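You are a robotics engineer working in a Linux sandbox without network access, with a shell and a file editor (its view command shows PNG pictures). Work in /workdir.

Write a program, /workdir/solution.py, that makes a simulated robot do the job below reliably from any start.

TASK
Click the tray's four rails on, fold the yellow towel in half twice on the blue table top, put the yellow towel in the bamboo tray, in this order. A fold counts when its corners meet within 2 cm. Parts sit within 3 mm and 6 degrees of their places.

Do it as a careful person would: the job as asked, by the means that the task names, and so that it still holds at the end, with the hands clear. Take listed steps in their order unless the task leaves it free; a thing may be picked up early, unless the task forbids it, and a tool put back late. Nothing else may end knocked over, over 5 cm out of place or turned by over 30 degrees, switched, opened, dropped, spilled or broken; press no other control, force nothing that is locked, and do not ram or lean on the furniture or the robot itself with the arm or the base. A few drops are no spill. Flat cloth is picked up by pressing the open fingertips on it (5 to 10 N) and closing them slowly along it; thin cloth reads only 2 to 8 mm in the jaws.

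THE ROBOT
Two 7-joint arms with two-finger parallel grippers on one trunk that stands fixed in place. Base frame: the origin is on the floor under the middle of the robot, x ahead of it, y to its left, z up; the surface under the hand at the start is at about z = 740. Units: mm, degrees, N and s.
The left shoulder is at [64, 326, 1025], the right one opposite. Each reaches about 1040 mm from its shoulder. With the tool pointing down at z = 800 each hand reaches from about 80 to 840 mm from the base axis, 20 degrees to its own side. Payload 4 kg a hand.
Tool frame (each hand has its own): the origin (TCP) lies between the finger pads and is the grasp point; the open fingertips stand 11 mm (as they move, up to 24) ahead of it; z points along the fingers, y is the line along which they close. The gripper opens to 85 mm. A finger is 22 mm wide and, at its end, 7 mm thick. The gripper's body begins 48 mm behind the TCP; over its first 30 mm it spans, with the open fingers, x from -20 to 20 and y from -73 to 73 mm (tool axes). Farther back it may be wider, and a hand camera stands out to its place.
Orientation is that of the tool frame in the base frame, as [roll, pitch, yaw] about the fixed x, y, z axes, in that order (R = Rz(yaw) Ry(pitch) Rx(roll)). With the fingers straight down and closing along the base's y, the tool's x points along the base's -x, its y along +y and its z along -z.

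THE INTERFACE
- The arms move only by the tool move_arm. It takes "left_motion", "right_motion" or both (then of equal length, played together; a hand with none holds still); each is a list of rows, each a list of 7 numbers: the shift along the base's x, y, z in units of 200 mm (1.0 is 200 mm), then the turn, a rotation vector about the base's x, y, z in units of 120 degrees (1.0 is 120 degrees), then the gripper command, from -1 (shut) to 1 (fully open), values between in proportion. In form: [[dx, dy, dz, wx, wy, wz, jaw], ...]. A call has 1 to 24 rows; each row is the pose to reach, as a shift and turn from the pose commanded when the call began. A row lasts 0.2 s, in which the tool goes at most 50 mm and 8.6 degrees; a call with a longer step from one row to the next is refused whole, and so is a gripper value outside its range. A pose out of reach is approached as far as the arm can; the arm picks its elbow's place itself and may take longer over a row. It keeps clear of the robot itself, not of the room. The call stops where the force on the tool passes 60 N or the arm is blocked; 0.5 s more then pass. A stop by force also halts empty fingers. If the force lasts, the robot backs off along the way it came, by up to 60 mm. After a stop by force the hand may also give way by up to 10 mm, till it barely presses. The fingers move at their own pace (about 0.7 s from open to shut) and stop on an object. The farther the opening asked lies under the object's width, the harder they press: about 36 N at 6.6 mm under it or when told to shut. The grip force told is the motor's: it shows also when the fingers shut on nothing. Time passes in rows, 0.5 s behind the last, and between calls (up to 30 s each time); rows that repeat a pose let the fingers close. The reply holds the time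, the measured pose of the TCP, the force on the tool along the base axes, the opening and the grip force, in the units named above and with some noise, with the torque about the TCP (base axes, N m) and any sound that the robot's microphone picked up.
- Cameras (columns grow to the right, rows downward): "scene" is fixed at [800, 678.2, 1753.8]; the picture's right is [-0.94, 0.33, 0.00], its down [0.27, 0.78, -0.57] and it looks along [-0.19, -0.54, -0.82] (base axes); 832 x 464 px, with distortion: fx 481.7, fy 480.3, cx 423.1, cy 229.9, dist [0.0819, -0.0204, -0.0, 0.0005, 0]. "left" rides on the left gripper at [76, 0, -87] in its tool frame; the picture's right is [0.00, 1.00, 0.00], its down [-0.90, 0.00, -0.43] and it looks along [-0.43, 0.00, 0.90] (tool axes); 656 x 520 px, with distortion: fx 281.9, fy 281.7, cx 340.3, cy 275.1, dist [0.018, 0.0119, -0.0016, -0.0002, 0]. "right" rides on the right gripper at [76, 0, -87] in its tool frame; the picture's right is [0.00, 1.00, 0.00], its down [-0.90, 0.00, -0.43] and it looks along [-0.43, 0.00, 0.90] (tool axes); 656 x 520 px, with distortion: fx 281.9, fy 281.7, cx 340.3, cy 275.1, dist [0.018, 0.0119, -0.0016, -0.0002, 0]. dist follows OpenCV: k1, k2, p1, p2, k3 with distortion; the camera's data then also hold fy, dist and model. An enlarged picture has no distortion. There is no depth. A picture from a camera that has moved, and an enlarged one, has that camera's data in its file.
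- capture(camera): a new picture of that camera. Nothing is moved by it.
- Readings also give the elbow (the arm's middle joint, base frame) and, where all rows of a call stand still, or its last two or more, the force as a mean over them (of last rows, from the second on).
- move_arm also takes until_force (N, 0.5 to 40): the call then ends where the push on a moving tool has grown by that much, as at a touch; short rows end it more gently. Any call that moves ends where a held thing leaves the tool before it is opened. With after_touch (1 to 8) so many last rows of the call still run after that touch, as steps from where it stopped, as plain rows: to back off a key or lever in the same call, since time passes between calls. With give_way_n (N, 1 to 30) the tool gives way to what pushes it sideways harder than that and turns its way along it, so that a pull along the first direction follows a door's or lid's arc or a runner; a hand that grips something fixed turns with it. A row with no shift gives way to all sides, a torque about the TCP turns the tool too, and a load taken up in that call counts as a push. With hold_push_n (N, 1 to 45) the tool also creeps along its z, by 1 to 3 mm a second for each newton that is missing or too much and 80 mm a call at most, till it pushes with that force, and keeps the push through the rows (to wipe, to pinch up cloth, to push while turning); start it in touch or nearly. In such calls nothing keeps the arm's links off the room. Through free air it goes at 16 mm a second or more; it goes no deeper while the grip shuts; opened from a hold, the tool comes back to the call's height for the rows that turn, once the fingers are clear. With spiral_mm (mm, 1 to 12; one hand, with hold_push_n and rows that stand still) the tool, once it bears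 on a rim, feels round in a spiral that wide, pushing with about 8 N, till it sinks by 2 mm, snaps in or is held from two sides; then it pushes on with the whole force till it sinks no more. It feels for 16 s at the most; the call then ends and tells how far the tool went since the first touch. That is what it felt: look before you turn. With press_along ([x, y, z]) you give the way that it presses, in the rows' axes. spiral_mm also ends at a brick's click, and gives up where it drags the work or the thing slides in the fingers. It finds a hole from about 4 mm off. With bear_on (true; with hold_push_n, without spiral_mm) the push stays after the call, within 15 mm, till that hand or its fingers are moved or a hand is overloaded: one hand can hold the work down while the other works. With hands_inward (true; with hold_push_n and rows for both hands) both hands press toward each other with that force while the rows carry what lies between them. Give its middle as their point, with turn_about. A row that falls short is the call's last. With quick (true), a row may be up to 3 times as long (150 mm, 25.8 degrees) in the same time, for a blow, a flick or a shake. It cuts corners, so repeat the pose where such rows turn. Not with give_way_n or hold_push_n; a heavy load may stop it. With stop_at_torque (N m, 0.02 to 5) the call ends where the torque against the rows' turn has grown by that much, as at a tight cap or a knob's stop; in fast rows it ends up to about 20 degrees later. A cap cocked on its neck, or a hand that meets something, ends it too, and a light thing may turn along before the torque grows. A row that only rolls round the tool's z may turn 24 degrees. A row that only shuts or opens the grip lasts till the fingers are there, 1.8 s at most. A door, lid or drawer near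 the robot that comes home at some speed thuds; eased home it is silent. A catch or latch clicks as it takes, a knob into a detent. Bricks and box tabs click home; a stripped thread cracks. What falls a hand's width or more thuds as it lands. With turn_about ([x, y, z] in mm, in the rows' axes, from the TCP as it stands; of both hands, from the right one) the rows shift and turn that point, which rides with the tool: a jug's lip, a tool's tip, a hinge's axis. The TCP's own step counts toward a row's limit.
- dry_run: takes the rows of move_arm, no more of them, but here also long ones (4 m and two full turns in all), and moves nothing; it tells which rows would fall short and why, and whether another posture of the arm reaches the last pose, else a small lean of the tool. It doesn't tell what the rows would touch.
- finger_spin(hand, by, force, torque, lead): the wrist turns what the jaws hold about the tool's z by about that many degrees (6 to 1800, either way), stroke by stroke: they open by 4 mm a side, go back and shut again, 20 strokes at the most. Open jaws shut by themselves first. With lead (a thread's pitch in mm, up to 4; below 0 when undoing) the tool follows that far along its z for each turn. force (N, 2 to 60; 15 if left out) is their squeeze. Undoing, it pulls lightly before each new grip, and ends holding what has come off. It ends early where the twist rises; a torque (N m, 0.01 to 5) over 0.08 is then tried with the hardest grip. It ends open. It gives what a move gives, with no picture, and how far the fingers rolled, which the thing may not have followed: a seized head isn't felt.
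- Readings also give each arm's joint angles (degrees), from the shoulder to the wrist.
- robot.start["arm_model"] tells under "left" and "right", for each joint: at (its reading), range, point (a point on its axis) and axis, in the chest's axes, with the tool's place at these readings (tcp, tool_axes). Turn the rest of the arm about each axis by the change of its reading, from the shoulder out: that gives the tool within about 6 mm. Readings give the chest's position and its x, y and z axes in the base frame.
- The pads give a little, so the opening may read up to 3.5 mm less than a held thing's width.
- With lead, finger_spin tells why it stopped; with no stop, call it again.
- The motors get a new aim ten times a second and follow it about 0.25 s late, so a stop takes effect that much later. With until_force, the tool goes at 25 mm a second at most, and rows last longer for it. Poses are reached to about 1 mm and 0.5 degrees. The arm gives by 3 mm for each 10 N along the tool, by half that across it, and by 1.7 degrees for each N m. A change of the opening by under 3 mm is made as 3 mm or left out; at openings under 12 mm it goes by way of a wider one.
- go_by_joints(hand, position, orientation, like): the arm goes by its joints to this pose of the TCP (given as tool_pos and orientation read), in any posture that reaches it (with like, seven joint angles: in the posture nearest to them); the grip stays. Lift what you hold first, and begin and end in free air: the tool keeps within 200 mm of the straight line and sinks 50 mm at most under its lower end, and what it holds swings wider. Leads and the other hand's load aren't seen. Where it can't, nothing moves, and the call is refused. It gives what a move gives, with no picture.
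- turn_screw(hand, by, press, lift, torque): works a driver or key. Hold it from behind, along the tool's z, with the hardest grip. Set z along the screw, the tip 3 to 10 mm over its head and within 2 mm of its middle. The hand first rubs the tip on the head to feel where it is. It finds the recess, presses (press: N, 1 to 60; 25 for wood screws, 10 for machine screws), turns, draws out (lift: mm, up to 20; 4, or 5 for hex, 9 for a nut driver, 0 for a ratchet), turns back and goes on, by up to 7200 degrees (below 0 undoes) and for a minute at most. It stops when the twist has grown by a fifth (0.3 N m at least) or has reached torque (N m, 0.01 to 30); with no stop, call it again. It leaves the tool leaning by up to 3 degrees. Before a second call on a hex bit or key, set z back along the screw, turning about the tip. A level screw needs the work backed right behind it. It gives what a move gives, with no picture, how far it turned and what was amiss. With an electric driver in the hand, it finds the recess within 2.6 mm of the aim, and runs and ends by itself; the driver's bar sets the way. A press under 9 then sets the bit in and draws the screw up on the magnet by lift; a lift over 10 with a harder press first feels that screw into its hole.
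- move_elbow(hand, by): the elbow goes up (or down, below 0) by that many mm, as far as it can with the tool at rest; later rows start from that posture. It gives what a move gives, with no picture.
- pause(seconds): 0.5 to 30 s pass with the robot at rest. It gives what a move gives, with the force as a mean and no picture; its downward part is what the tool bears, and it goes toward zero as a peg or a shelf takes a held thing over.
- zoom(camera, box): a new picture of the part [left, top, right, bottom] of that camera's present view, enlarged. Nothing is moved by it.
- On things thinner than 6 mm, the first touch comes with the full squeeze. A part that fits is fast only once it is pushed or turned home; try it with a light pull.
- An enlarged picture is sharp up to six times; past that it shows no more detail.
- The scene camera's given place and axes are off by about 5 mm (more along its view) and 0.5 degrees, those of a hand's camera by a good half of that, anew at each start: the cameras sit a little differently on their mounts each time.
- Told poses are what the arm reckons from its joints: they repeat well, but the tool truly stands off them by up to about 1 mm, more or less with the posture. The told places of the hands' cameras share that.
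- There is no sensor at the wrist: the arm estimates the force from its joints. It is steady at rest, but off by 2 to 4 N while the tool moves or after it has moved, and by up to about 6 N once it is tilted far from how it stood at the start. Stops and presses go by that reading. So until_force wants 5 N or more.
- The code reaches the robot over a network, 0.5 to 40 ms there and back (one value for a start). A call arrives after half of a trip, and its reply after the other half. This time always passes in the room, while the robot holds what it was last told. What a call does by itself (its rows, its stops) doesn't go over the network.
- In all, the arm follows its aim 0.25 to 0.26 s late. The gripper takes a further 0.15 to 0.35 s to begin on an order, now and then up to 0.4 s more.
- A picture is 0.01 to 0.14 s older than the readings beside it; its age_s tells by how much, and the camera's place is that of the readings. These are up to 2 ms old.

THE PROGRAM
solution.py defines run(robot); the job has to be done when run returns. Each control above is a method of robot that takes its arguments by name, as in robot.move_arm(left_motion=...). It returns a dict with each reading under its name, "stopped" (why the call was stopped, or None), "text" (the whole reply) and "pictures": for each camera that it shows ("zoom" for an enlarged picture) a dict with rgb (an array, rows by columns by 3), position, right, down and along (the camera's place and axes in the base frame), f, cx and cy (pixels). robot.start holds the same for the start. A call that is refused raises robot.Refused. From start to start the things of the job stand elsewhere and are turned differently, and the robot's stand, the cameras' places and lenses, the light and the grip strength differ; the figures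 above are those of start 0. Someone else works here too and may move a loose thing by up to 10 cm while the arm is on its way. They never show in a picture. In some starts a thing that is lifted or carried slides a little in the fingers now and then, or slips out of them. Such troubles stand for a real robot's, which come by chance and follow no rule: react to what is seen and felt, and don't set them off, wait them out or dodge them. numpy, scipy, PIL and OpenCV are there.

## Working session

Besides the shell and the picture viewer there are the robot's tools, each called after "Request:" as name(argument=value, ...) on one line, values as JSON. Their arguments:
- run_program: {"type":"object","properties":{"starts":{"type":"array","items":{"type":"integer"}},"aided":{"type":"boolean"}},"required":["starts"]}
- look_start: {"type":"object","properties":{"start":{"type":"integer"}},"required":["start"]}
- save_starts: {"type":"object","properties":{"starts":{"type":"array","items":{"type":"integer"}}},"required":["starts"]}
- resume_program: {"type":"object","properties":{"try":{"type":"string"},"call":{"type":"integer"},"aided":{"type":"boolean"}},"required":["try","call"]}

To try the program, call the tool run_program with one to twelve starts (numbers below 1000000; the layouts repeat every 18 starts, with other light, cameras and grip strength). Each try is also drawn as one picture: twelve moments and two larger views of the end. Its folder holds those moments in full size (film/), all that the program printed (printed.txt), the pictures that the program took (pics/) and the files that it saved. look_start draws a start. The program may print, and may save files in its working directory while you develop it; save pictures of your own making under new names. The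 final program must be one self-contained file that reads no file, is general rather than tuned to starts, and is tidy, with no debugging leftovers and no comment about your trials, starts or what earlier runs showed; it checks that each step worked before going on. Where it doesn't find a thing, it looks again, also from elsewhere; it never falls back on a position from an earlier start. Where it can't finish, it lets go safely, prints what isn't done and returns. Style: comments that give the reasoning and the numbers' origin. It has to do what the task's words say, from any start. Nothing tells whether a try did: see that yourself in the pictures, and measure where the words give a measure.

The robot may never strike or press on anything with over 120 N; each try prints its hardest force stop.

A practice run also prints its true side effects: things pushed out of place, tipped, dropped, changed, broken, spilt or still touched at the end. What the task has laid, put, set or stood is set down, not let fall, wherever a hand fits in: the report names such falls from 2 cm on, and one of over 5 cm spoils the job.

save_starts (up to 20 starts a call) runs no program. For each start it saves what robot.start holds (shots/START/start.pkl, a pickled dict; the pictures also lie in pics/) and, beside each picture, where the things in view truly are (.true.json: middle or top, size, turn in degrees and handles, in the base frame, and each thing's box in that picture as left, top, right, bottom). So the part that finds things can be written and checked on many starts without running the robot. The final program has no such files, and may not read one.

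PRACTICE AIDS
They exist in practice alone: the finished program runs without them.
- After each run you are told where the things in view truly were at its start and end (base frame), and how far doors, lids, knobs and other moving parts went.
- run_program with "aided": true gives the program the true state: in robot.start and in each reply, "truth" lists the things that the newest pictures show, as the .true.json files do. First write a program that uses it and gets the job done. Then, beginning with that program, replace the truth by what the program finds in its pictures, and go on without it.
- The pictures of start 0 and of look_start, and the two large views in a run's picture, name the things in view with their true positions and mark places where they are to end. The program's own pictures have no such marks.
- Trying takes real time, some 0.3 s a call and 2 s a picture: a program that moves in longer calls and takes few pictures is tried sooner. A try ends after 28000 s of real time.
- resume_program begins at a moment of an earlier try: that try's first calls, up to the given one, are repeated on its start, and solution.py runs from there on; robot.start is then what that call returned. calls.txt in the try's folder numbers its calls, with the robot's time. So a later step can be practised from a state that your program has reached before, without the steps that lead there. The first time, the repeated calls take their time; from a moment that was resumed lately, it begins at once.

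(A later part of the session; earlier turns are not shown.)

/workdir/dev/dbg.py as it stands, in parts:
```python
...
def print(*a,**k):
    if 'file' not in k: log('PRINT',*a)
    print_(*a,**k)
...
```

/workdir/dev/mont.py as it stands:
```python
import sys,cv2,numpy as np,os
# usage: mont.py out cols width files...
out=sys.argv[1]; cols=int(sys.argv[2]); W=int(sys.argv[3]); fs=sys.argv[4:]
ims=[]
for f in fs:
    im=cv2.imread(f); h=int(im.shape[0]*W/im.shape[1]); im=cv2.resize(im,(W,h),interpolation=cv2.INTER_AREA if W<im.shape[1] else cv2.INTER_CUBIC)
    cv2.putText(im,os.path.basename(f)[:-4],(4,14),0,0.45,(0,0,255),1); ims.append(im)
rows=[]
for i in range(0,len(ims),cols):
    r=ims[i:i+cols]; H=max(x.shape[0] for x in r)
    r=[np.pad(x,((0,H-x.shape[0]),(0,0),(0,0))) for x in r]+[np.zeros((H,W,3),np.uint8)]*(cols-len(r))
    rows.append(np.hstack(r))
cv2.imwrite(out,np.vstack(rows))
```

```bash
cd /workdir/dev; cat e3.py; echo ------; cat x9.py; echo ------; cat cx.py; echo -----; cat xq.py; echo ----; cat x5.py; echo ----; cat m3.py; echo ----; cat dbg.py
```

```text
def TC(A):
    A.robot.capture(camera='scene'); return np.array(truth('towel')[0]['own_corners'])
def zp(A,hs):
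    for h in hs: A.robot.zoom(camera=h,box=[200,195,480,405])
def go(A,sts,**k): A.move(**{h:[s[h] for s in sts] for h in sts[0]},**k)
def edge_pinch(A,E,d,hd,depth,margin,lean,push,pic=0,n=5):
    """E: hand -> point on the edge, d inward, hd: hand -> heading"""
    w0=depth+margin
    Q=lambda z,w:{h:reaching(h,at(E[h]+d*(depth-w/2),z),hd[h],lean*d,w) for h in E}
    A.go_empty(30,**{h:Q(850,w0).get(h,aside(h)) for h in HANDS}); A.move(**Q(748,w0))
    A.move(**{h:A.q[h] for h in E},rest=6,hold_push_n=push)
    log('  pressed',[(tip_of(A.q[h])[2],np.array(A.reply[h+'_ft_force']),A.reply[h+'_wrist_torque']) for h in E])
    q0={h:A.q[h].copy() for h in E}
    ws=np.linspace(w0-4,0,max(2,int(w0/n)))
    for part in ((ws[ws>22],ws[ws<=22]) if pic else (ws,)):
        A.move(**{h:[changed(q0[h],opening=w,shift=at(d*(w0-w)/2,A.q[h][2]-q0[h][2])) for w in part] for h in E},rest=2,hold_push_n=push)
        if pic: zp(A,E)
    return {h:tip_of(A.q[h])[:2] for h in E}
def show(A,tag,c0):
    c=TC(A); D=np.linalg.norm(c[:,None]-c,axis=2).round().astype(int)
    log(tag,str((c-[0,0,740]).round().astype(int).tolist()).replace(', ',','),[D[0,1],D[1,2],D[2,3],D[3,0],D[0,2],D[1,3]],'w',A.width('left'),A.width('right'),'top',int(truth('towel')[0]['top_z']-740)); return c
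def flip(A,E,G,d,hd,depth=45,margin=8,lean=1.5,push=10,pic=1,zend=6,op=24,arc=.85):
    P=edge_pinch(A,E,d,hd,depth,margin,lean,push,pic); show(A,' pinched',0); log('   tips',list(P.values()),'goal',list(G.values()))
    r=np.mean([dist(P[h],G[h]) for h in P])/2
    S=lambda t,z,w=0.:{h:reaching(h,at(P[h]+t*(G[h]-P[h]),740+z),hd[h],opening=w) for h in P}
    go(A,[S(.03,20)]+[S(.5-.5*np.cos(a),r*arc*np.sin(a)) for a in np.radians((35,65,90))],step=15); show(A,' top',0)
    if pic: zp(A,P)
    go(A,[S(.5-.5*np.cos(a),r*arc*np.sin(a)) for a in np.radians((115,145))]+[S(1,zend+12),S(1,zend)],step=15); show(A,' down',0)
    if pic: zp(A,P)
    go(A,[S(1,zend,op)]); go(A,[S(1,70,op)],step=15); go(A,[S(1,70,85)]); c=show(A,'FLIP',0)
    if pic: zp(A,P)
    return c
def outw(hd): return {'left':hd,'right':hd-180}
def pair(mid,hd,gap,z,w=0.,lean=(0,0)): return {h:reaching(h,at(mid+SIDE[h]*way(hd)*gap/2,740+z),outw(hd)[h],np.array(lean,float),w) for h in HANDS}
def sfold(A,S,x0=440,y=80,depth=40,al=14,margin=14,lean=3,push=12,short=4,zend=7,pic=1):
    # S.side(0): the hems; side(3): the near side edge, from the crease end to the hems
    a,b=S.side(3); e=unit(a-b); d=-across(e); hd=90+wrap(angle(e)-90)
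    E={'left':a-(al+12)*e,'right':b+al*e}
    P=edge_pinch(A,E,d,outw(hd),depth,margin,lean,push,pic); c=show(A,' pinched',0); log('   tips',list(P.values()))
    held=np.argsort(np.linalg.norm(c[:,:2]-P['right'],axis=1)); L=313-depth; gap=dist(*P.values()); mid=(P['left']+P['right'])/2; X=np.array([1.,0]); o=np.array([x0,y])
    go(A,[pair(mid+d*20,hd,gap,50),pair(mid+d*.4*L,hd,gap,.8*L),pair(mid+d*.4*L,hd,gap,L+40)],step=20); show(A,' up',0)
    go(A,[pair(o-70*X,90,gap,L+30)],step=20,rest=3); show(A,' swung',0)
    go(A,[pair(o+5*X,90,gap,L-5),pair(o+(L/2+30)*X,90,gap,L/2-8)],step=15); c=show(A,' laid',0)
    for h in HANDS: A.robot.capture(camera=h)
    p2=c[held[2:],:2].mean(0); g=p2+[short,al+gap/2]; r=L/2; f=g+r*X
    go(A,[pair(f+r*.95*np.cos(t)*X,90,gap,r*.95*np.sin(t)) for t in np.radians((100,130,155))]+[pair(g,90,gap,zend+14),pair(g,90,gap,zend)],step=15); show(A,' down',0); log('   tip',tip_of(A.q['right']))
    if pic: zp(A,HANDS)
    go(A,[pair(g+8*X,90,gap,zend,22)]); go(A,[pair(g+8*X,90,gap,70,22)],step=15); go(A,[pair(g+8*X,90,gap,70,85)]); c=show(A,'SFOLD',0)
    if pic: zp(A,HANDS)
def restow(A,S,depth=48,al=26,margin=12,lean=4,push=12,pic=1,x1=600,y=80):
    b,a=S.side(0); e=unit(a-b); d=across(e); hd=angle(e)
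    E={'left':a-al*e,'right':b+al*e}
    P=edge_pinch(A,E,d,outw(hd),depth,margin,lean,push,pic); c=show(A,' pinched',0)
    L=S.size[0]-depth; gap=dist(*P.values()); mid=(P['left']+P['right'])/2; X=np.array([1.,0]); o=np.array([x1-L,y])
    go(A,[pair(mid+d*.5*L,hd,gap,L*.9),pair(o-40*X,90,gap,L+50)],step=15); show(A,' up',0); zoom(A,(*o,800),160)
    go(A,[pair(o-30*X,90,gap,L+15),pair(o+10*X,90,gap,L-8),pair(o+L*X,90,gap,18),pair(o+L*X,90,gap,4)],step=15); show(A,' down',0)
    go(A,[pair(o+(L+10)*X,90,gap,4,36)]); go(A,[pair(o+(L+10)*X,90,gap,70,36)],step=15); go(A,[pair(o+(L+10)*X,90,gap,70,85)]); show(A,'STOW',0)
    if pic: zp(A,HANDS)
def ahead_of(w): return 24-13*(w/85)**2
def scoop_pose(p,z,d,hd,lean,w):
    q=pose(at(p,740+z),hd,lean*d,w); n=at(d*np.cos(np.radians(lean)),np.sin(np.radians(lean)))
    q[:3]+=n*w/2-ahead_of(w)*axes(q)[:,2]; return q
def sfold2(A,S,o=(500,0),H=135,depth=42,al=14,lift=55,LE=58,bite=26,pic=1,zend=14):
    a,b=S.side(3); e=unit(a-b); d=-across(e); hd=90+wrap(angle(e)-90); z0=1+7*np.sin(np.radians(LE))
    P=edge_pinch(A,{'left':a-26*e},d,outw(hd),depth,12,2,12,0); show(A,' pinched',0)
    A.move(left=changed(A.q['left'],shift=at(-8*e,lift)),step=12); pa=tip_of(A.q['left'])[:2]
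    s0=b+e*((pa-b)@e-90)
    B=lambda p,w,z=z0:scoop_pose(p,z,d,hd-180,LE,w)
    A.move(right=B(s0-40*d,70,80)); A.move(right=B(s0-25*d,70)); c=show(A,' ready',0); zp(A,['right']); A.robot.capture(camera='right')
    A.move(right=B(s0+(bite+8)*d,70),step=10); zp(A,['right']); zoom(A,(*s0,760),170)
    end=b+al*e+bite*d
    A.move(right=[B(end,50)],step=8); show(A,' slid',0); zp(A,['right'])
    A.move(right=[B(end,w) for w in (40,30,22,14,6,0)],rest=2); A.move(right=B(end,0,20)); c=show(A,' shut',0); zp(A,['right']); log('   tip',tip_of(A.q['right']))
    if A.width('right')<.5: raise Mishap('missed')
    pb=tip_of(A.q['right'])[:2]; gap=(pa-pb)@e+8; mid=pb+e*gap/2
    held=np.argsort(np.linalg.norm(c[:,:2]-pb,axis=1)); r1=c[held[:2],:2].mean(0)-pb; bite=-(r1@d)/np.sin(np.radians(LE)); al=-(r1@e); log('  bite',bite,al)
    L=313-bite; X=way(H-90); o=np.array(o,float); dd=depth-bite
    def pr(mid,hd,z,lean,back=0.,down=0.,w=0.):
        e=way(hd); d=-across(e)
        return {'left':tip_pose(at(mid+e*gap/2+d*back,740+z-down),hd,(0,0),w),'right':scoop_pose(mid-e*gap/2,z,d,hd-180,lean,w)}
    go(A,[pr(mid+d*25,hd,90,45,dd*.7,dd*.7),pr(mid+d*.4*L,hd,.8*L,25,0,dd),pr(mid+d*.4*L,hd,L+40,10,0,dd)],step=20); show(A,' up',0)
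    go(A,[pr(o-70*X,H,L+30,10,0,dd)],step=20,rest=3); show(A,' swung',0); zoom(A,(*o,880),260)
    r=313/2-bite
    go(A,[pr(o+5*X,H,L-5,10,0,dd),pr(o+(L-r+30)*X,H,r-8,10,0,dd)],step=15); c=show(A,' laid',0)
    for h in HANDS: A.robot.capture(camera=h)
    p2=c[held[2:],:2].mean(0); g=p2+bite*X+(al+gap/2)*way(H); f=g+r*X
    go(A,[pr(f+r*.97*np.cos(np.radians(t))*X,H,r*.97*np.sin(np.radians(t))+4,le,-dd*np.cos(np.radians(t)),dd*np.sin(np.radians(t))) for t,le in ((100,20),(130,40),(155,52))]+[pr(g,H,zend,LE,dd,5)],step=15); show(A,' down',0); log('   tip',tip_of(A.q['right']))
    zp(A,HANDS)
    go(A,[pr(g,H,zend,LE,dd+8,5,22)])
    go(A,[{'left':changed(A.q['left'],shift=(0,0,z)),'right':pr(g-s*X,H,zend+u,LE,0,0,22)['right']} for z,s,u in ((30,bite+12,0),(80,bite+20,50))],step=10); c=show(A,'SFOLD',0)
    A.move(**{h:changed(A.q[h],shift=(0,0,60),lean=(0,0),opening=85) for h in HANDS})
------
def run(robot):
  try:
    A=boot(robot,'051_start71',182); C=Cloth(A,A.look('right')); S=C.shape(0)
    fold(A,C,S,(600,110),-45,24,53.); C=see_towel(A,360); S=C.shape(-45); log(S.lengths,S.faults,S.corners); show(A,'FOLD1',0)
    sfold2(A,S); A.towel=np.array([560,60.])
    C=see_towel(A,300); S=C.shape(45); log(S.lengths,S.faults); zoom(A,(560,60,745),170)
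    restow(A,S,x1=620)
    C=see_towel(A,300); S=C.shape(0); log(S.lengths,S.faults); zoom(A,(540,80,745),170)
  except Exception: log('FAILED',_tb.format_exc())
------


def boot(robot,state=None,n='',hl=0,hr=0):
    A=Bench(robot)
    if state:
        d=_pickle.load(open(f'/workdir/runs/{state}/state{n}.pkl','rb')); q=d.pop('q'); vars(A).update(d)
        hl,hr=q['left'][3],q['right'][3]
    for h,hd in zip(HANDS,(hl,hr)):
        A.q[h][3]=hd+wrap(A.q[h][3]-hd); A.q[h][6]=A.width(h) if A.width(h)>14 else 0
    return A
def keep(A):
    for f in('state.pkl',f'state{_N[0]}.pkl'): _pickle.dump({k:v for k,v in vars(A).items() if k not in('robot','reply','overview')},open(f,'wb'))
def tc(tag=''):
    t=truth('towel')
    if not t: log(tag,'towel unseen'); return None
    t=t[0]; c=np.array(t['own_corners']); D=np.linalg.norm(c[:,None]-c,axis=2).round().astype(int)
    log(tag,str(c.astype(int).tolist()).replace(', ',','),[D[0,1],D[1,2],D[2,3],D[3,0],D[0,2],D[1,3]],t['lies_open'],int(t['top_z']))
    return c
def tw(A,tag='',cam='scene'):
    A.robot.capture(camera=cam); return tc(tag)
def W(A,tag): log('  ',tag,'w',A.width('left'),A.width('right'),'tips',tip_of(A.q['left']),tip_of(A.q['right']))
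def draw(C,size=330):
    v=C.view; L=grid(C.middle,180,(size*.8,size),742,1.4); im=np.clip(v.sample(L,np.exp(v.log)-12),0,255).astype(np.uint8).copy()
    px=lambda p:tuple(int(x) for x in ((L[0,0,:2]-p)/1.4)[::-1])
    for k in np.flatnonzero(C.pointed): cv2.putText(im,f'{C.pointed[k]:.1f}',px(C.outline[k]),0,.4,(255,255,255),1)
    for t in truth('towel'):
        for i,c in enumerate(t['own_corners']): cv2.circle(im,px(np.array(c[:2])),3,(255,0,0),1)
    if C.shape(0).faults.max()<30: cv2.polylines(im,[np.array([px(p) for p in C.shape(0).corners])],True,(0,255,255),1)
    cv2.putText(im,f'{C.area:.2f}',(4,34),0,.45,(255,255,255),1)
    cv2.imwrite(f'c{_N[0]:03d}.png',im[...,::-1])
_see=see_towel
def see_towel(A,*a):
    C=_see(A,*a); draw(C); keep(A); tc(f'see {C.area:.2f}'); return C
trace('unroll',after=lambda r,b,c,s,k:['side',k,s.faults,s.lengths])
trace('press_down',after=lambda r,b,c,p:[tip_of(b.q[h])[:2] for h in p])
_fmt0=_fmt
def _fmt(x): return '' if isinstance(x,Cloth) else _fmt0(x)
-----
def popq():
    L=open('/workdir/dev/queue').read().split('\n'); open('/workdir/dev/queue','w').write('\n'.join(L[1:])); log('VARIANT',L[0]); return eval('dict('+L[0]+')')
def rel(A,tag,pic=0,frame=None):
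    mid=(tip_of(A.q['left'])+tip_of(A.q['right']))/2; e=unit((A.q['left']-A.q['right'])[:2])
    if frame: mid,e=frame
    if pic: zoom(A,(mid+at(mid,740))/2,pic)
    else: A.robot.capture(camera='scene')
    t=truth('towel')[0]; c=np.array(t['own_corners']); D=np.linalg.norm(c[:,None]-c,axis=2).round().astype(int)
    r=np.column_stack([(c[:,:2]-mid[:2])@e,(c[:,:2]-mid[:2])@-across(e),c[:,2]-740]).round().astype(int)
    log(tag,str(r.tolist()).replace(', ',','),[D[0,1],D[1,2],D[2,3],D[3,0],D[0,2],D[1,3]],'w',A.width('left'),A.width('right'),'z',round(mid[2]-740),int(t['top_z']-740))
    return mid,e
----
def towel_stage(A):
    C,S=spread(A); log('SPREAD',S.lengths,S.faults,S.skew)
    fold(A,C,S,(600,80),-40,30)
    C=see_towel(A,360); S=C.shape(-40); log('FOLD1',S.lengths,S.faults,S.skew)
    fold(A,C,S,(630,150),-20,38)
    C=see_towel(A,300); S=C.shape(-20); log('FOLD2',S.lengths,S.faults,S.skew)
    locate_tray(A)
    if A.tray_home is None: A.tray_home=A.tray.copy()
    drag_tray(A,np.array([max(near_x(A)+100,480),-190,A.tray[2]+wrap(90-A.tray[2],180)]))
    C=see_towel(A,300)
    stow(A,C)
    C=see_towel(A,300); S=C.shape(0); log('STOWED',S.lengths,S.faults,S.corners.mean(0),A.tray)
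    drag_tray(A,A.tray_home); tc('END')
_carry=carry
def carry(b,st,step=22.):
    _carry(b,st,step); rel(b,'  carried')
_pinch=pinch
def pinch(b,*a):
    _pinch(b,*a); rel(b,'  pinched')
----
def run(robot):
    A = Bench(robot)
    try:
        survey(A)
        click_rails_on(A)
        log('RAILS DONE'); keep(A)
        towel_stage(A)
    except Exception as e:
        log('FAILED',_tb.format_exc()[-400:])
----


# ---- development only
import time as _time, pickle as _pickle, json as _json, functools as _ft, traceback as _tb
_LOG = open('log.txt', 'w'); _B=[None]; _N=[0]; _TRUTH=[[]]
def log(*a):
    with np.printoptions(precision=1, suppress=True, linewidth=250, floatmode='maxprec'):
        t=_B[0].reply['time_s'] if _B[0] is not None and hasattr(_B[0],'reply') else 0
        print(f'[{_N[0]} {t:.0f}s]',*[_fmt(x) for x in a], file=_LOG, flush=True)
def _fmt(x):
    if isinstance(x,(float,np.floating)): return f'{x:.2f}' if abs(x)<10 else f'{x:.1f}'
    if isinstance(x,(tuple,list)): return '('+' '.join(str(_fmt(y)) for y in x)+')'
    if isinstance(x,np.ndarray) and x.size>24: return f'<{x.shape}>'
    if isinstance(x,(View,Bench)): return ''
    return x
print_=print
def print(*a,**k):
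    if 'file' not in k: log('PRINT',*a)
    print_(*a,**k)
def truth(name,r=None):
    return [t for t in (_TRUTH[0] if r is None else r.get('truth', [])) if name in t['name'] and 'centre' in t]
class _Robot:
    def __init__(s,r): s.r=r; s.start=r.start; s.Refused=r.Refused
    def __getattr__(s,n):
        f=getattr(s.r,n)
        def g(**k):
            _N[0]+=1; r=f(**k)
            if n in('capture','zoom'): _TRUTH[0]=r.get('truth',[])
            elif n!='dry_run':
                st=r.get('stopped')
                print_(_N[0],n,round(r['time_s']),*[np.round(r[h+k]).astype(int).tolist() for h in HANDS for k in('_tool_pos','_joint angles','_elbow')],file=_J,flush=True)
                if n=='go_by_joints' and _N[0]>2: log('  reset',k['hand'])
                if (st and 'as much as was asked' not in st) or r.get('heard'): log('  STOP' if st else '  heard',(st or '').replace('; the commanded pose is now the measured one','')[:200],r.get('heard'))
                if 'out of reach' in r['text']: log('  REACH',[l for l in r['text'].split('\n') if 'out of reach' in l or 'joint angles' in l],_B[0].q)
            return r
        return g
_init=Bench.__init__
def _i(self,robot): _B[0]=self; _init(self,_Robot(robot))
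Bench.__init__=_i
def trace(*names,after=None):
    for n in names:
        def mk(n,f):
            def g(*a,**k):
                if after is None: log('>',n,*a[1:])
                r=f(*a,**k)
                if after is not None: log('<',n,r,*after(r,*a))
                return r
            return g
        globals()[n]=mk(n,globals()[n])
def brief(A,h,tag=''):
    log('  ',tag,h,A.q[h],'w',A.width(h),'F',np.array(A.reply[h+'_ft_force']))
def joints(A): log('    joints',np.round(A.reply['left_joint angles']),np.round(A.reply['right_joint angles']))
def _near(name,p):
    T=truth(name)
    if not T: return None
    t=min(T,key=lambda t:dist(t['centre'][:2],p[:2])); return (np.array(t['centre']),t['yaw'],t['tilt'])
trace('move_rail','hand_over','seat_rail','drag_tray','set_down')
trace('measure_rail',after=lambda r,b,h,g:[h,'true',r and _near('rail',r.middle)])
trace('calibrate_on_tray',after=lambda r,b:[b.tray,b.mount['right'],'table',b.table])
trace('rail_in_hand',after=lambda r,v,q,l:['true',(lambda t:t and ((t[0][:2]-q[:2])@way(q[3]),(t[0][:2]-q[:2])@across(way(q[3])),q[2]-t[0][2],t[2]))(_near('rail',q)),'tray',_B[0].tray,_near('bamboo',q)])
trace('check_rails',after=lambda r,b:[b.filled])
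_J=open('joints.txt','w')
def zoom(bench,point,mm=120):
    p=bench.robot.capture(camera='scene')['pictures']['scene']
    R=np.array([p['right'],p['down'],p['along']]); c=R@(np.array(point,float)-p['position'])
    u,v=p['cx']+p['f']*c[0]/c[2],p['cy']+p['f']*c[1]/c[2]; r=mm*p['f']/c[2]
    return bench.robot.zoom(camera='scene',box=[int(u-r),int(v-r*.7),int(u+r),int(v+r*.7)])
```

```bash
cd /workdir/dev; cat railwork.py; cat tray.py
```

```text
# ---------------------------------------------------------------- handling the tray

BAR_AHEAD = 12.0        # an upright rail's bar is held this far ahead of the TCP: the pads cover it
SEATED_Z = RIM_Z + BAR_HEIGHT[UPRIGHT] + BAR_AHEAD      # the TCP's height on a rail that is home
CARRY_Z = 865.0         # clear of the crumpled towel, which stands 70 high


def update_tray(bench, *views):
    """Measure the tray afresh, and search round its old place if someone has moved it.
    Its sides keep their numbers."""
    tray, _ = fit_tray(views, bench.tray, bench.filled)
    if tray is None:
        rough = search_tray(views[0], bench.tray[:2], 160)
        if rough is None:
            return False
        rough[2] = bench.tray[2] + wrap(rough[2] - bench.tray[2], 180)
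        tray, _ = fit_tray(views, rough, bench.filled)
    if tray is not None:
        bench.tray = tray
    return tray is not None


def locate_tray(bench):
    """Look for the tray where it was, then over the whole top. Returns the picture that showed it."""
    for shift in (None, (-50, -280), (60, -330), (-60, -60), (-120, -400)):
        if shift:
            rough = search_tray(bench.look_at("right", bench.table + shift, 540), bench.table + shift, 330)
            if rough is None:
                continue
            if bench.tray is not None:
                rough[2] = bench.tray[2] + wrap(rough[2] - bench.tray[2], 180)
            bench.tray = rough
        if bench.tray is not None:
            view = bench.look_at("right", bench.tray[:2], 430)
            if update_tray(bench, view):
                return view
    raise Stuck("the tray was not found")


def calibrate_on_tray(bench):
    """The pins take a rail only within 1.5 mm, and the camera's told place is off by 3. Seen from
    three headings the tray must stay put, which gives the camera's true place."""
    for _ in range(3):
        locate_tray(bench)
        bearing = outward("right", bench.tray)
        views = [bench.look_at("right", bench.tray[:2], 300, bearing + turn) for turn in (120, 0, -120)]
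        tray, mount = fit_tray(views, bench.tray, bench.filled, np.zeros(6))
        if tray is not None:
            bench.tray, bench.mount["right"] = tray, mount
            return
    raise Stuck("the tray could not be measured")


def drag_tray(bench, goal):
    """Slide the tray to that pose by the middle of one side, and see where it came to stand."""
    for _ in range(3):
        start = bench.tray.copy()
        if dist(start[:2], goal[:2]) < 12 and abs(goal[2] - start[2]) < 5:
            return
        stages = [start + (goal - start) * t for t in np.linspace(0, 1, 7)]
        # The side that stays nearest the shoulder is the surest to be in reach all the way.
        k = min(range(4), key=lambda k: max(dist(slot(t, k)[0], (420, -326)) for t in stages))
        z = SEATED_Z - 2 if k in bench.filled else FLOOR_Z + TIP + 4
        middle, out, _ = slot(stages[3], k)
        heading = heading_near("right", middle, angle(across(out)), 180) - stages[3][2]
        path = [pose(at(slot(t, k)[0], z), heading + t[2], opening=0) for t in stages]
        bench.move(right=changed(path[0], at(path[0], CARRY_Z), opening=40))
        if not take_hold(bench, "right", changed(path[0], opening=40)):
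            locate_tray(bench)
            continue
        try:
            bench.move(right=path[1:], step=12, turn=4)
        finally:
            bench.grip("right", 40)
            bench.lift("right", CARRY_Z)
        locate_tray(bench)
    if dist(bench.tray[:2], goal[:2]) > 25 or abs(goal[2] - bench.tray[2]) > 12:
        raise Mishap("the tray did not follow the hand")


def take_hold(bench, hand, q):
    """Come down on a rail or the tray's rim, feeling for the last stretch, and shut the jaws on it."""
    bench.move(**{hand: changed(q, shift=-30 * axes(q)[:, 2])})
    # The fingertips may meet the tray's floor or the table a little early, but nothing higher.
    if not bench.move(**{hand: q}, step=5, until_force=12) or bench.q[hand][2] < q[2] + 11:
        bench.grip(hand, 0)
        if holds_bar(bench, hand):
            return True
        bench.grip(hand, q[6])
    bench.lift(hand, CARRY_Z)
    return False


def holds_bar(bench, hand):
    return bench.q[hand][6] < 5 and 10 < bench.width(hand) < 22     # 13 to 15, or 19 over its edges


# ---------------------------------------------------------------- clicking the rails on

def can_reach(hand, xy):
    return in_reach(hand, pose(at(xy, CARRY_Z), 0))


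def rail_ends(rail):
    return rail.middle[:2] + np.outer([1, -1], way(rail.heading)) * rail.length / 2


def hand_for(rail):
    """Only the right hand reaches the tray, and it needs the rail upright; the left can turn one over to it."""
    return "right" if rail.roll == UPRIGHT else "left"


def measure_rail(bench, hand, rough):
    """Look at a rail from the side and from above. That tells how it lies and, after a fall, how high."""
    heading = heading_near(hand, rough.middle, rough.heading, 180)
    side = across(way(heading))
    side *= np.sign(side @ ([480, 100 * SIDE[hand]] - rough.middle[:2]))
    views = [bench.look_at(hand, rough.middle[:2] + s * side, 320, heading) for s in (180, 0)][::-1]
    close = find_rails(views[0], bench, rough.middle[:2], 60, 1)
    if not close:
        return None
    rail = close[0][0]
    round_it = grid(rail.middle, rail.heading, (rail.length / 2 + 15, 32), TABLE_Z, 8.0)[:, [0, -1]]
    alone = ((views[0].sample(round_it, views[0].red) < 0.15) | (bench.inside(round_it) < 12)).mean() > 0.95
    rail = fit_rail([(v, rail_evidence(v, bench)) for v in views], rail, TABLE_Z if alone else TABLE_Z + 70)
    if alone and hand == "left":        # it lies on the top, so a wrong height is the camera's error
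        error = (TABLE_Z - foot_of(rail)) / views[0].R[2, 2]
        bench.mount[hand][2] += error
        rail = rail._replace(middle=rail.middle + error * views[0].R[2])
    if alone or foot_of(rail) < TABLE_Z + 6:
        rail = rail._replace(middle=at(rail.middle, TABLE_Z + BAR_HEIGHT[rail.roll]), pitch=0.0)
    return rail


def loose_rails(bench, skip):
    """Rough places of loose rails: those in the overview, then those that show from elsewhere."""
    def ranked(views):
        found = [f for v in views for f in find_rails(v, bench, v.place[:2] - [60, 0], 450, 4 - len(bench.filled))]
        # One that fell on the tray is in the way. Lying ones come next: they leave room to move the others.
        found.sort(key=lambda f: (f[1] < 0.3, dist(f[0].middle[:2], bench.tray[:2]) > 190,
                                  f[0].roll != LYING, f[0].middle[1]))
        return [rail for rail, _ in found]

    first = ranked(bench.overview)
    yield from first[skip:] + first[:skip]
    for hand, shift in (("left", (90, 200)), ("right", (90, -200)), ("left", (-170, 50)), ("right", (-120, -380))):
        yield from ranked([bench.look_at(hand, bench.table + shift, 480)])


def spot_rail(bench, skip):
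    """A loose rail and the hand that is to take it, which has measured it."""
    for rough in loose_rails(bench, skip):
        hand = hand_for(rough)
        if not can_reach(hand, rough.middle):
            hand = min(HANDS, key=lambda h: dist(rough.middle, SHOULDER[h]))
        rail = measure_rail(bench, hand, rough)
        if rail and hand_for(rail) != hand and can_reach(OTHER[hand], rail.middle):
            hand = OTHER[hand]
            rail = measure_rail(bench, hand, rail)
        if rail:
            return hand, rail
    raise Mishap("no loose rail was found")


def pick_rail(bench, hand, rail, along, lean=(0.0, 0.0)):
    """Take the rail that far from its middle along its heading and lift it. Returns the grasp."""
    point = rail.middle + along * axis_of(rail)
    lean = lean + np.clip(rail.pitch, -25, 25) * way(rail.heading)
    q = reaching(hand, point, heading_near(hand, rail.middle, rail.heading, 180), lean, 34)
    # A rail that lies flat is taken with the fingertips 2 mm over the table.
    q[:3] = point - axes(q)[:, 2] * (BAR_AHEAD if rail.roll == UPRIGHT else TIP + 2 - BAR_HEIGHT[rail.roll])
    bench.move(**{hand: changed(q, shift=-90 * axes(q)[:, 2])})
    if not take_hold(bench, hand, q):
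        raise Mishap("the jaws missed the rail")
    q = bench.q[hand].copy()
    bench.lift(hand, CARRY_Z)
    return q


def free_place(bench, hand):
    """Middle and heading for a rail on the open top, where both hands reach it."""
    cell = 5.0
    level = grid((520, 0), 0, (300, 450), TABLE_Z, cell)
    votes = sum(v.sample(level, 2.0 * v.blue - v.seen) for v in bench.overview)
    room = ndimage.distance_transform_edt((votes > 0) & (bench.inside(level) > 20)) * cell
    spots = np.array([p for p in level[::3, ::3, :2].reshape(-1, 2)
                      if p[0] > 330 and all(dist(p, SHOULDER[h][:2]) < 670 for h in HANDS)])
    places = []
    for heading in range(0, 180, 15):
        line = spots[:, None] + np.linspace(-LONG / 2, LONG / 2, 15)[:, None] * way(heading)
        clear = ndimage.map_coordinates(room, np.moveaxis(line - level[0, 0, :2], 2, 0) / cell, order=1).min(1)
        # 55 mm all round is room enough; beyond that the shorter way is better.
        merit = np.minimum(clear, 55) - 0.01 * np.linalg.norm(spots - bench.q[hand][:2], axis=1)
        places.append((merit.max(), heading, spots[merit.argmax()]))
    _, heading, spot = max(places)
    return spot, heading_near(hand, spot, heading, 180)


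def set_down(bench, hand, along=0.0):
    """Put the held rail, whose middle lies that far toward the camera, on a free part of the top."""
    spot, heading = free_place(bench, hand)
    q = pose(at(spot - along * way(heading), CARRY_Z), heading, opening=0)
    bench.lift(hand, CARRY_Z)
    bench.move(**{hand: q})
    bench.move(**{hand: changed(q, at(q, 800))})
    bench.move(**{hand: changed(q, at(q, 752))}, step=5, until_force=6)
    bench.grip(hand, 36)
    bench.lift(hand, CARRY_Z)


def move_rail(bench, hand, rail, shift):
    """Move a rail into the open: from the top's edge, from on top of something, or toward the other hand.
    shift moves the grasp along it."""
    ends = rail_ends(rail)
    inner = 1.0 if bench.inside(ends[0]) > bench.inside(ends[1]) else -1.0
    along = np.clip(shift + inner * (rail.length / 2 - 60) * (bench.inside(ends).min() < 12),
                    35 - rail.length / 2, rail.length / 2 - 35)     # between the posts
    point, side = rail.middle[:2] + along * way(rail.heading), across(way(rail.heading))
    # Things stand 6 cm beyond the edge, and the knuckles are as wide: the hand leans away from them.
    side *= np.sign(bench.inside(point - side) - bench.inside(point + side))
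    grasp = pick_rail(bench, hand, rail, along, 15 * side * (bench.inside(point) < 30))
    set_down(bench, hand, -along * way(rail.heading) @ way(grasp[3]))


def hand_over(bench, rail):
    """The left hand takes the rail and passes it to the right one. Each leans 45 degrees toward the
    other, so the rail comes a quarter turn nearer to upright."""
    grasp = pick_rail(bench, "left", rail, -30.0)      # between the middle and a short rail's post
    place = np.array([max(bench.table[0] - 120, 480.0), bench.table[1] + 30, CARRY_Z + 15])
    turned = abs(wrap(grasp[3] - rail.heading)) > 90
    giver = pose(place, -180.0 * turned, (0, -45), 0)
    giver[:3] += [-30, 0, 0] - axes(giver)[:, 2] * (grasp[2] - rail.middle[2])
    taker = pose(place, 0, (0, 45), 40)
    taker[:3] += [12, 0, 0] - axes(taker)[:, 2] * BAR_AHEAD
    ready = changed(taker, shift=-90 * axes(taker)[:, 2])
    bench.move(left=giver, right=ready)
    bench.move(right=taker, step=25)
    bench.grip("right", 0)
    if not holds_bar(bench, "right"):
        bench.grip("right", 40)
        bench.move(right=ready)
        raise Mishap("the right hand missed the rail")
    bench.grip("left", 40)
    bench.move(left=changed(bench.q["left"], shift=-90 * axes(giver)[:, 2]))


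def rail_in_hand(view, q, length):
    """How far toward the camera the held rail's middle lies from the TCP, from where its end shows."""
    evidence = (2 * rail_coloured(view) - 1) * view.seen
    shifts = np.arange(-40.0, 106.0 - length / 2, 0.25)     # the picture ends 107 ahead of the TCP
    rails = [Rail(q[:3] + at(s * way(q[3]), -BAR_AHEAD), q[3], length, UPRIGHT) for s in shifts]
    merits = [(evidence[window] * cover).sum() for window, cover in (rail_mask(view, r) for r in rails)]
    k = int(np.argmax(ndimage.gaussian_filter1d(merits, 2.0)))
    if not 4 < k < len(shifts) - 4 or rail_score(view, evidence, rails[k])[1] < -0.1:
        raise Mishap("the rail does not sit right in the hand")
    return shifts[k] + 1.2      # its rounded end makes it look that much shorter


def seat_rail(bench, length):
    """Press the rail that the right hand holds onto the pins of a free side, until it clicks."""
    sides = [k for k in range(4) if k not in bench.filled and slot(bench.tray, k)[2] == length]
    if not sides:
        raise Mishap("the rail's length was misjudged")
    k = max(sides, key=lambda k: dist(slot(bench.tray, k)[0], SHOULDER["right"][:2]))
    for attempt in range(4):
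        middle, out, _ = slot(bench.tray, k)
        heading = heading_near("right", middle, angle(across(out)), 180)
        # The whole tray only fits in the picture crosswise. From the last pose, the held rail's end
        # shows against the tray's light floor.
        looks = [(heading, 30, 1000)]
        if length == LONG:
            looks = [(heading_near("right", middle, heading + 90, 180), 30, 1000), (heading, 100, 970)]
        views, before = [], bench.tray
        for turn, back, z in looks:
            bench.move(right=pose(at(before[:2] - back * way(turn), z), turn, opening=0), left=aside("left"))
            views.append(bench.look("right"))
        if not update_tray(bench, *views):
            raise Mishap("the tray is not where it was")
        if dist(before[:2], bench.tray[:2]) > 25:
            continue
        shift = rail_in_hand(views[-1], bench.q["right"], length)
        middle, out, _ = slot(bench.tray, k)
        heading += wrap(angle(across(out)) - heading, 180)
        # The posts meet the pins' tips 10 mm above home.
        home = pose(at(middle - shift * way(heading), SEATED_Z), heading, opening=0)
        bench.move(right=[changed(home, shift=(0, 0, z)) for z in (60, 28)])
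        clicks = bench.clicks
        if bench.move(right=changed(home, shift=(0, 0, -12)), step=3, until_force=8):
            feel = {"spiral_mm": 3} if attempt else {}
            bench.move(right=bench.q["right"], rest=8, hold_push_n=30 + 3 * attempt, **feel)
        if bench.clicks > clicks:
            bench.filled.add(k)
            bench.grip("right", 40)
            bench.lift("right", CARRY_Z)
            return
        bench.lift("right", CARRY_Z)
    raise Mishap("the rail did not click home")


def empty_hands(bench):
    """After a mishap, a rail that a hand still holds goes back on the table."""
    for hand in sorted(HANDS, key=lambda h: holds_bar(bench, h)):
        if holds_bar(bench, hand):
            bench.move(**{OTHER[hand]: aside(OTHER[hand])})
            set_down(bench, hand)
        elif bench.q[hand][6] < 5 or bench.q[hand][2] < CARRY_Z - 5:
            bench.grip(hand, 40)
            bench.lift(hand, CARRY_Z + 40)


def check_rails(bench):
    """Strike off each side whose rail does not show in its place."""
    view = locate_tray(bench)
    evidence = (2 * rail_coloured(view) - 1) * view.seen
    bench.filled = {k for k in bench.filled if rail_score(view, evidence, seated_rail(bench.tray, k))[1] > 0.45}


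def bring_tray_in_reach(bench):
    sides = [slot(bench.tray, k)[0] for k in range(4) if k not in bench.filled]
    beyond = max(dist(m, SHOULDER["right"][:2]) for m in sides) - 690
    if beyond > 0:
        if bench.tray_home is None:
            bench.tray_home = bench.tray.copy()
        drag_tray(bench, bench.tray - [*(beyond + 25) * way(outward("right", bench.tray)), 0])
    return beyond > 0


def click_rails_on(bench):
    calibrate_on_tray(bench)
    mishaps = 0     # in a row; what fails again is tried with another grasp, then with another rail
    for _ in range(32):
        try:
            empty_hands(bench)
            if len(bench.filled) == 4:
                check_rails(bench)
            if len(bench.filled) == 4:
                return
            if not update_tray(bench, bench.look_over()[1]):
                locate_tray(bench)
            if bring_tray_in_reach(bench):
                continue
            hand, rail = spot_rail(bench, mishaps // 5)
            if (mishaps > 1 or hand != hand_for(rail) or foot_of(rail) > TABLE_Z + 1
                    or bench.inside(rail_ends(rail)).min() < 12):
                move_rail(bench, hand, rail, (0, 0, 35, -35, 0)[mishaps % 5])
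            elif hand == "left":
                hand_over(bench, rail)
            else:       # a little toward the camera, so that even a long rail's end is in the picture
                pick_rail(bench, hand, rail, 14 * way(heading_near(hand, rail.middle, rail.heading, 180) - rail.heading)[0])
            if holds_bar(bench, "right") and rail.roll != OVERTURNED:
                seat_rail(bench, rail.length)
            mishaps = 0
        except Mishap as mishap:
            print("Trying again, because", mishap)
            mishaps += 1
    raise Stuck("not all rails went on")


def survey(bench):
    for hand in HANDS:
        bench.reset_posture(hand, viewing(hand, (560.0, 280.0 * SIDE[hand], TABLE_Z), 0, 560))
    bench.move(**{h: changed(bench.q[h], opening=85) for h in HANDS})
    bench.table = find_table([bench.look(hand) for hand in HANDS])


# ---------------------------------------------------------------- seeing the tray

TRAY_HALF = np.array([150.0, 113.0])     # outer half length and half width
RIM = 14.0                               # width of the rim; the pins stand on its middle line
FLOOR_Z, RIM_Z, RAIL_TOP = 748.0, 766.0, 792.0
LONG, SHORT = 210.0, 140.0               # the rails' lengths


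def slot(tray, k):
    """Middle, outward direction and rail length of side k of the tray (x, y, heading of its length)."""
    out = way(tray[2] + 90.0 * k)
    return tray[:2] + out * (TRAY_HALF[k % 2] - RIM / 2), out, (SHORT, LONG)[k % 2]


def search_tray(view, middle, reach):
    """The rectangle within reach of middle that has bamboo inside and, on most sides, none outside."""
    cell, best = 3.0, (0.0, None)
    level = grid(middle, 0, (reach + 200, reach + 200), RIM_Z - 8, cell)
    # The towel counts half: it may lie in the tray, but folded once it is also just the tray's size.
    wood = view.sample(level, ramp(view.red, 0.15, 0.3) * (1 - ramp(view.yellow - view.red, 0.3, 0.45) / 2) * view.seen)
    blue = view.sample(level, view.blue)
    n = len(level)
    length, width = np.round(2 * TRAY_HALF / cell).astype(int)
    for heading in np.arange(0.0, 180.0, 2.0):
        turn = cv2.getRotationMatrix2D(((n - 1) / 2, (n - 1) / 2), -heading, 1.0)
        w, b = cv2.warpAffine(wood, turn, (n, n)), cv2.warpAffine(blue, turn, (n, n))
        # The neighbouring table is wood too: only blue all round tells the tray from it.
        blue_within = cv2.blur(b, (width, length))
        ring = (cv2.blur(b, (width + 10, length + 10)) * (width + 10) * (length + 10)
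                - blue_within * width * length) / (10 * (width + length + 10))
        score = (cv2.blur(w, (width, length)) - 4 * blue_within).clip(0) ** 2 * ring
        i, j = np.unravel_index(score.argmax(), score.shape)
        if score[i, j] > best[0]:
            u, v = (np.array([i, j]) - (n - 1) / 2) * cell
            best = (score[i, j], np.array([*(middle + u * way(heading) + v * across(way(heading))), heading]))
    return best[1] if best[0] > 0.2 else None


def tray_outline(view, tray, filled, span):
    """Pixels on the tray's outline against the blue top, each with its side and height."""
    found = []
    for k in range(4):
        _, out, length = slot(tray, k)
        base = tray[:2] + out * TRAY_HALF[k % 2]
        outside = (view.place[:2] - base) @ out
        if abs(outside) < 6:
            continue
        z = TABLE_Z if outside > 0 else RIM_Z       # from outside, the wall's foot is the outline
        t = np.arange(-TRAY_HALF[1 - k % 2] + 6, TRAY_HALF[1 - k % 2] - 5, 3.0)
        if k in filled and outside < 0:
            t = t[np.abs(t) > length / 2 + 4]
        points = at(base, z) + t[:, None] * at(across(out), 0)
        normals = np.tile(at(out, 0), (len(t), 1))
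        points = points + view.edges(points, normals, span)[:, None] * normals
        sides = points[:, None] + np.array([-2.5, 2.5])[None, :, None] * normals[:, None]
        red, yellow = view.sample(sides, view.red), view.sample(sides, view.yellow)
        bamboo = (yellow[:, 0] - red[:, 0] > -0.03) & (yellow[:, 0] - red[:, 0] < 0.35)
        good = view.shows(sides).all(1) & (red[:, 0] - red[:, 1] > 0.17) & bamboo
        found += [(*uv, k, z) for uv in view.pixels(points[good])]
    return np.array(found).reshape(-1, 4)


def fit_tray(views, tray, filled, mount=None):
    """Refine the tray's pose on its outline. Given a mount and views from several headings, the
    camera's mounting error is solved with it. The pose is None if too little of the outline fits."""
    x = np.concatenate([tray, [0.0], [] if mount is None else mount])
    for span in (12.0, 5.0, 2.5):
        outlines = [tray_outline(v, x[:3], filled, span) for v in views]
        if sum(map(len, outlines)) < 20:
            return None, mount

        def misses(x):
            parts = []
            for view, o in zip(views, outlines):
                if mount is not None:
                    view.correct(x[4:])
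                side = o[:, 2].astype(int)
                p = view.on_level(o[:, :2], o[:, 3])[:, :2] - x[:2]
                parts.append((p * way(x[2] + 90.0 * side).T).sum(1) - TRAY_HALF[side % 2] - x[3])
            # x[3] takes up the blur of the edge; the mount is told to about 3 mm and 0.3 degrees.
            parts.append(x[3:] / np.array([0.3, 3, 3, 3, 0.3, 0.3, 0.3])[:len(x) - 3])
            return np.concatenate(parts)

        x = least_squares(misses, x, loss="soft_l1", f_scale=0.3).x
    side = np.concatenate([o[:, 2] for o in outlines]) % 2
    close = np.abs(misses(x)[:len(side)]) < 1.2
    if close.mean() < 0.7 or min((close & (side == a)).sum() for a in (0, 1)) < 10:
        return None, mount
    return x[:3], (None if mount is None else x[4:])
```

```bash
cd /workdir; cat runs/057_start71/log.txt; python3 -c "
import pickle
d=pickle.load(open('dev/layouts.pkl','rb'))
for k in (d.items() if isinstance(d,dict) else enumerate(d)): print(k)
"; nproc; free -g; cat dev/v.sh dev/s.sh dev/sum.sh dev/rows.py
```

```text
[5 318s] < press_down None [676.   78.6] [413.   80.4]
[21 352s] see 0.52 [[560,-79,741],[569,-72,742],[788,144,743],[784,142,741]] (11 308 5 315 319 303) 0.51 754
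[21 352s] [320.1 229.4 318.9 229.3] [6.8 4.4 2.8 6.8] [[564.7 -82. ]
 [792.4 142.9]
 [630.  305. ]
 [403.2  80.8]]
[22 352s] FOLD1 [[560,-79,1],[569,-72,2],[788,144,3],[784,142,1]] (11 308 5 315 319 303) w 85.2 85.2 top 14
[25 360s]   pressed ((736.6 [-1.8  1.5 10.9] (0.18 0.22 -0.25)))
[27 363s]  pinched [[556,-78,1],[565,-71,2],[787,145,3],[783,143,1]] (11 310 5 317 321 305) w 6.80 85.2 top 19
[31 370s]  ready [[551,-73,1],[559,-66,3],[787,144,3],[783,142,1]] (11 310 5 316 321 306) w 6.00 70.5 top 69
[39 375s]  slid [[560,-74,23],[565,-68,20],[787,144,3],[783,142,1]] (8 307 5 311 315 303) w 6.00 52.0 top 69
[43 378s]  shut [[556,-75,33],[559,-70,30],[784,138,3],[780,136,1]] (7 308 5 309 313 304) w 6.00 2.30 top 69
[44 378s]    tip [572.  -55.3 757.1]
[44 378s]   bite 26.4 2.03
[46 383s]  up [[652,20,357],[653,22,349],[671,14,35],[671,6,43]] (8 315 11 315 323 307) w 6.00 2.30 top 357
[48 386s]  swung [[516,-122,347],[517,-120,339],[545,-120,25],[544,-129,33]] (8 315 12 315 323 307) w 6.00 2.30 top 347
[53 392s]  laid [[697,58,153],[698,60,145],[575,-94,2],[565,-101,1]] (8 244 12 257 247 254) w 6.00 2.30 top 153
[57 397s]  down [[572,-97,31],[576,-92,28],[565,-103,2],[554,-108,1]] (7 30 12 37 30 38) w 6.00 2.30 top 31
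[57 397s]    tip [588.3 -77.7 755.5]
[62 401s] SFOLD [[555,-109,2],[569,-98,6],[565,-103,1],[554,-108,1]] (18 8 12 2 12 19) w 22.0 22.4 top 22
[65 409s] see 0.27 [[555,-109,742],[569,-98,746],[565,-103,741],[554,-108,741]] (18 8 12 2 12 19) 0.27 762
[65 409s] [233.  161.9 229.8 172. ] [5.4 4.6 5.4 5.4]
[69 410s]   reset right
[72 421s]   pressed ((735.7 [-1.   2.9 11.6] (0.25 -0.03 0.04)) (736.2 [-1.9 -1.7 11.6] (-0.10 -0.05 0.08)))
[79 426s]  pinched [[557,-107,2],[571,-96,6],[566,-100,1],[556,-106,1]] (18 8 12 2 11 19) w 3.20 6.00 top 33
[81 431s]  up [[448,-19,30],[441,-27,50],[446,-16,17],[450,-29,29]] (23 35 18 10 13 23) w 3.20 5.60 top 192
[85 435s]  down [[494,-22,4],[513,-29,6],[495,-24,1],[500,-33,1]] (20 19 10 13 4 14) w 3.20 5.60 top 33
[89 439s] STOW [[488,-19,4],[506,-27,5],[489,-20,1],[493,-29,1]] (20 19 10 12 3 14) w 84.8 85.2 top 17
[93 443s] see 0.26 [[488,-19,744],[506,-27,745],[489,-20,741],[493,-29,741]] (20 19 10 12 3 14) 0.26 757
[93 443s] [229.  159.  232.9 162.5] [3.8 9.2 9.2 7.7]
(0, ([670.0, 35.0], [610.0, -247.0], 133.0))
(1, ([621.0, -15.0], [571.0, -422.0], -16.0))
(2, (None, [657.0, -403.0], -31.0))
(3, ([621.0, -115.0], [583.0, -395.0], -64.0))
(4, (None, [512.0, -312.0], 3.0))
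(5, ([571.0, -65.0], [506.0, -350.0], 103.0))
(6, ([620.0, -15.0], [626.0, -293.0], -28.0))
(7, ([670.0, -65.0], [660.0, -311.0], 83.0))
(8, ([621.0, -115.0], [572.0, -396.0], -126.0))
(9, ([571.0, -65.0], [503.0, -351.0], 10.0))
(10, (None, [428.0, -419.0], 112.0))
(11, ([571.0, -165.0], [520.0, -415.0], -2.0))
(12, ([621.0, -115.0], [557.0, -399.0], 103.0))
(13, ([571.0, -65.0], [532.0, -330.0], -119.0))
(14, ([671.0, 35.0], [529.0, -338.0], 18.0))
(15, ([521.0, -15.0], [524.0, -246.0], 92.0))
(16, ([721.0, -15.0], [559.0, -289.0], -170.0))
(17, ([571.0, -65.0], [598.0, -316.0], 92.0))
2
               total        used        free      shared  buff/cache   available
Mem:               3           0           3           0           0           3
Swap:              0           0           0
#!/bin/sh
# v.sh RUN [cols] [width] [pattern]: log, and montage of the drawn maps and of the pictures that match
cd /workdir; R=$(ls -d runs/$1* | head -1); grep -v KEPT $R/log.txt | cut -c1-200; grep KEPT $R/log.txt | tail -1; tail -1 $R/calls.txt | cut -c1-60
python3 dev/mont.py pics/m.png ${2:-3} ${3:-472} $(ls $R/c[0-9]*.png) $(ls $R/pics/*.png | grep -v /000_ | grep "${4:-zoom}")
#!/bin/sh
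# s.sh RUN FROM [starts]: the log of each start from the line that matches FROM
cd /workdir; R=$1; P=$2; shift; shift
for d in $(if [ $# = 0 ]; then ls -d runs/${R}_*; else for s in "$@"; do echo runs/${R}_start$s; done; fi); do echo "== $d"; sed -n "/$P/,\$p" $d/log.txt | grep -v "reset\|press_down\|< carry\|drag_tray\|^$" | cut -c1-170; done
#!/bin/sh
# sum.sh RUN: the towel stage in short
cd /workdir; for d in runs/$1_*; do echo "== $d $(sed -n '/RAILS DONE/,/SPREAD/p' $d/log.txt | grep -o 'see [01]\.[0-9]*\|side [0-9]\|Trying again.*' | sed 's/see //; s/Trying again, because/!/' | cut -c1-40 | tr '\n' ' ')"; grep -A12 "FAILED" $d/log.txt | tail -2; sed -n '/SPREAD/,$p' $d/log.txt | grep "see\|FOLD\|SPREAD\|STOWED\|PRINT\|STOP" | sed 's/^\[[0-9]* [0-9]*s\] //; s/\[\[.*\]\]//; s/\. / /g; s/\.[0-9]\([] ]\)/\1/g' | tr '\n' '|' | sed 's/  */ /g'; echo; done
import sys,cv2,numpy as np,glob,os
# rows.py RUN width first count starts...
run,W,first,count=sys.argv[1],*map(int,sys.argv[2:5]); rows=[]
for s in sys.argv[5:]:
    fs=sorted(glob.glob(f'/workdir/runs/{run}_start{s}/c[0-9]*.png')); fs=fs[first:][:count]; r=[]
    for f in fs:
        im=cv2.imread(f); H=im.shape[0]; im=im[int(H*.08):int(H*.92)]; im=cv2.resize(im,(W,int(im.shape[0]*W/im.shape[1])),interpolation=cv2.INTER_AREA)
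        cv2.putText(im,f'{s}/{os.path.basename(f)[1:-4]}',(3,im.shape[0]-5),0,.4,(0,0,255),1); r.append(im)
    r=np.hstack(r); rows.append(np.pad(r,((0,0),(0,W*count-r.shape[1]),(0,0))))
cv2.imwrite('/workdir/pics/m.png',np.vstack(rows))
```

```bash
cd /workdir; ls runs/057_start71/pics | tr '\n' ' '; sed -n 200,250p runs/057_start71/calls.txt | cut -c1-70
```

```text
218_right.json 218_right.png 219_right.json 219_right.png 221_right.json 221_right.png 237_right.json 237_right.png 239_right.json 239_right.png 241_right.json 241_right.png 242_scene.json 242_scene.png 247_scene.json 247_scene.png 251_scene.json 251_scene.png 252_zoom.json 252_zoom.png 253_right.json 253_right.png 255_zoom.json 255_zoom.png 256_scene.json 256_scene.png 257_zoom.json 257_zoom.png 259_scene.json 259_scene.png 260_zoom.json 260_zoom.png 263_scene.json 263_scene.png 264_zoom.json 264_zoom.png 266_scene.json 266_scene.png 268_scene.json 268_scene.png 269_scene.json 269_scene.png 270_zoom.json 270_zoom.png 273_scene.json 273_scene.png 274_left.json 274_left.png 275_right.json 275_right.png 277_scene.json 277_scene.png 278_zoom.json 278_zoom.png 279_zoom.json 279_zoom.png 282_scene.json 282_scene.png 285_right.json 285_right.png 286_scene.json 286_scene.png 287_zoom.json 287_zoom.png 294_zoom.json 294_zoom.png 295_zoom.json 295_zoom.png 297_zoom.json 297_zoom.png 298_zoom.json 298_zoom.png 299_scene.json 299_scene.png 301_scene.json 301_scene.png 302_scene.json 302_scene.png 303_zoom.json 303_zoom.png 305_scene.json 305_scene.png 309_scene.json 309_scene.png 310_zoom.json 310_zoom.png 311_zoom.json 311_zoom.png 313_right.json 313_right.png 314_scene.json 314_scene.png 315_zoom.json 315_zoom.png 200 351.2 s move_arm
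201 351.3 s capture
202 352.3 s move_arm
203 352.4 s capture
204 352.5 s capture
205 357.3 s move_arm
206 358.4 s move_arm
207 360.4 s move_arm
208 363.3 s move_arm
209 363.3 s capture
210 364.9 s move_arm
211 369.1 s move_arm
212 370.0 s move_arm
213 370.1 s capture
214 370.1 s zoom
215 370.2 s capture
216 371.9 s move_arm
217 371.9 s zoom
218 372.0 s capture
219 372.0 s zoom
220 375.0 s move_arm
221 375.0 s capture
222 375.1 s zoom
223 377.2 s move_arm
224 378.0 s move_arm
225 378.0 s capture
226 378.0 s zoom
227 383.0 s move_arm
228 383.0 s capture
229 386.4 s move_arm
230 386.4 s capture
231 386.5 s capture
232 386.6 s zoom
233 389.5 s move_arm
234 392.4 s move_arm
235 392.4 s capture
236 392.5 s capture
237 392.5 s capture
238 397.4 s move_arm
239 397.4 s capture
240 397.4 s zoom
241 397.5 s zoom
242 398.7 s move_arm
243 401.3 s move_arm
244 401.3 s capture
245 404.7 s move_arm
246 409.1 s move_arm
247 409.1 s capture
248 409.3 s capture
249 409.3 s zoom
250 410.1 s move_arm
```

```bash
cd /workdir; R=runs/057_start71/pics; python3 dev/mont.py pics/m.png 3 520 $R/239_right.png $R/253_right.png $R/264_zoom.png $R/274_left.png $R/275_right.png $R/278_zoom.png $R/279_zoom.png $R/287_zoom.png $R/315_zoom.png
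```

```text
(no output)
```

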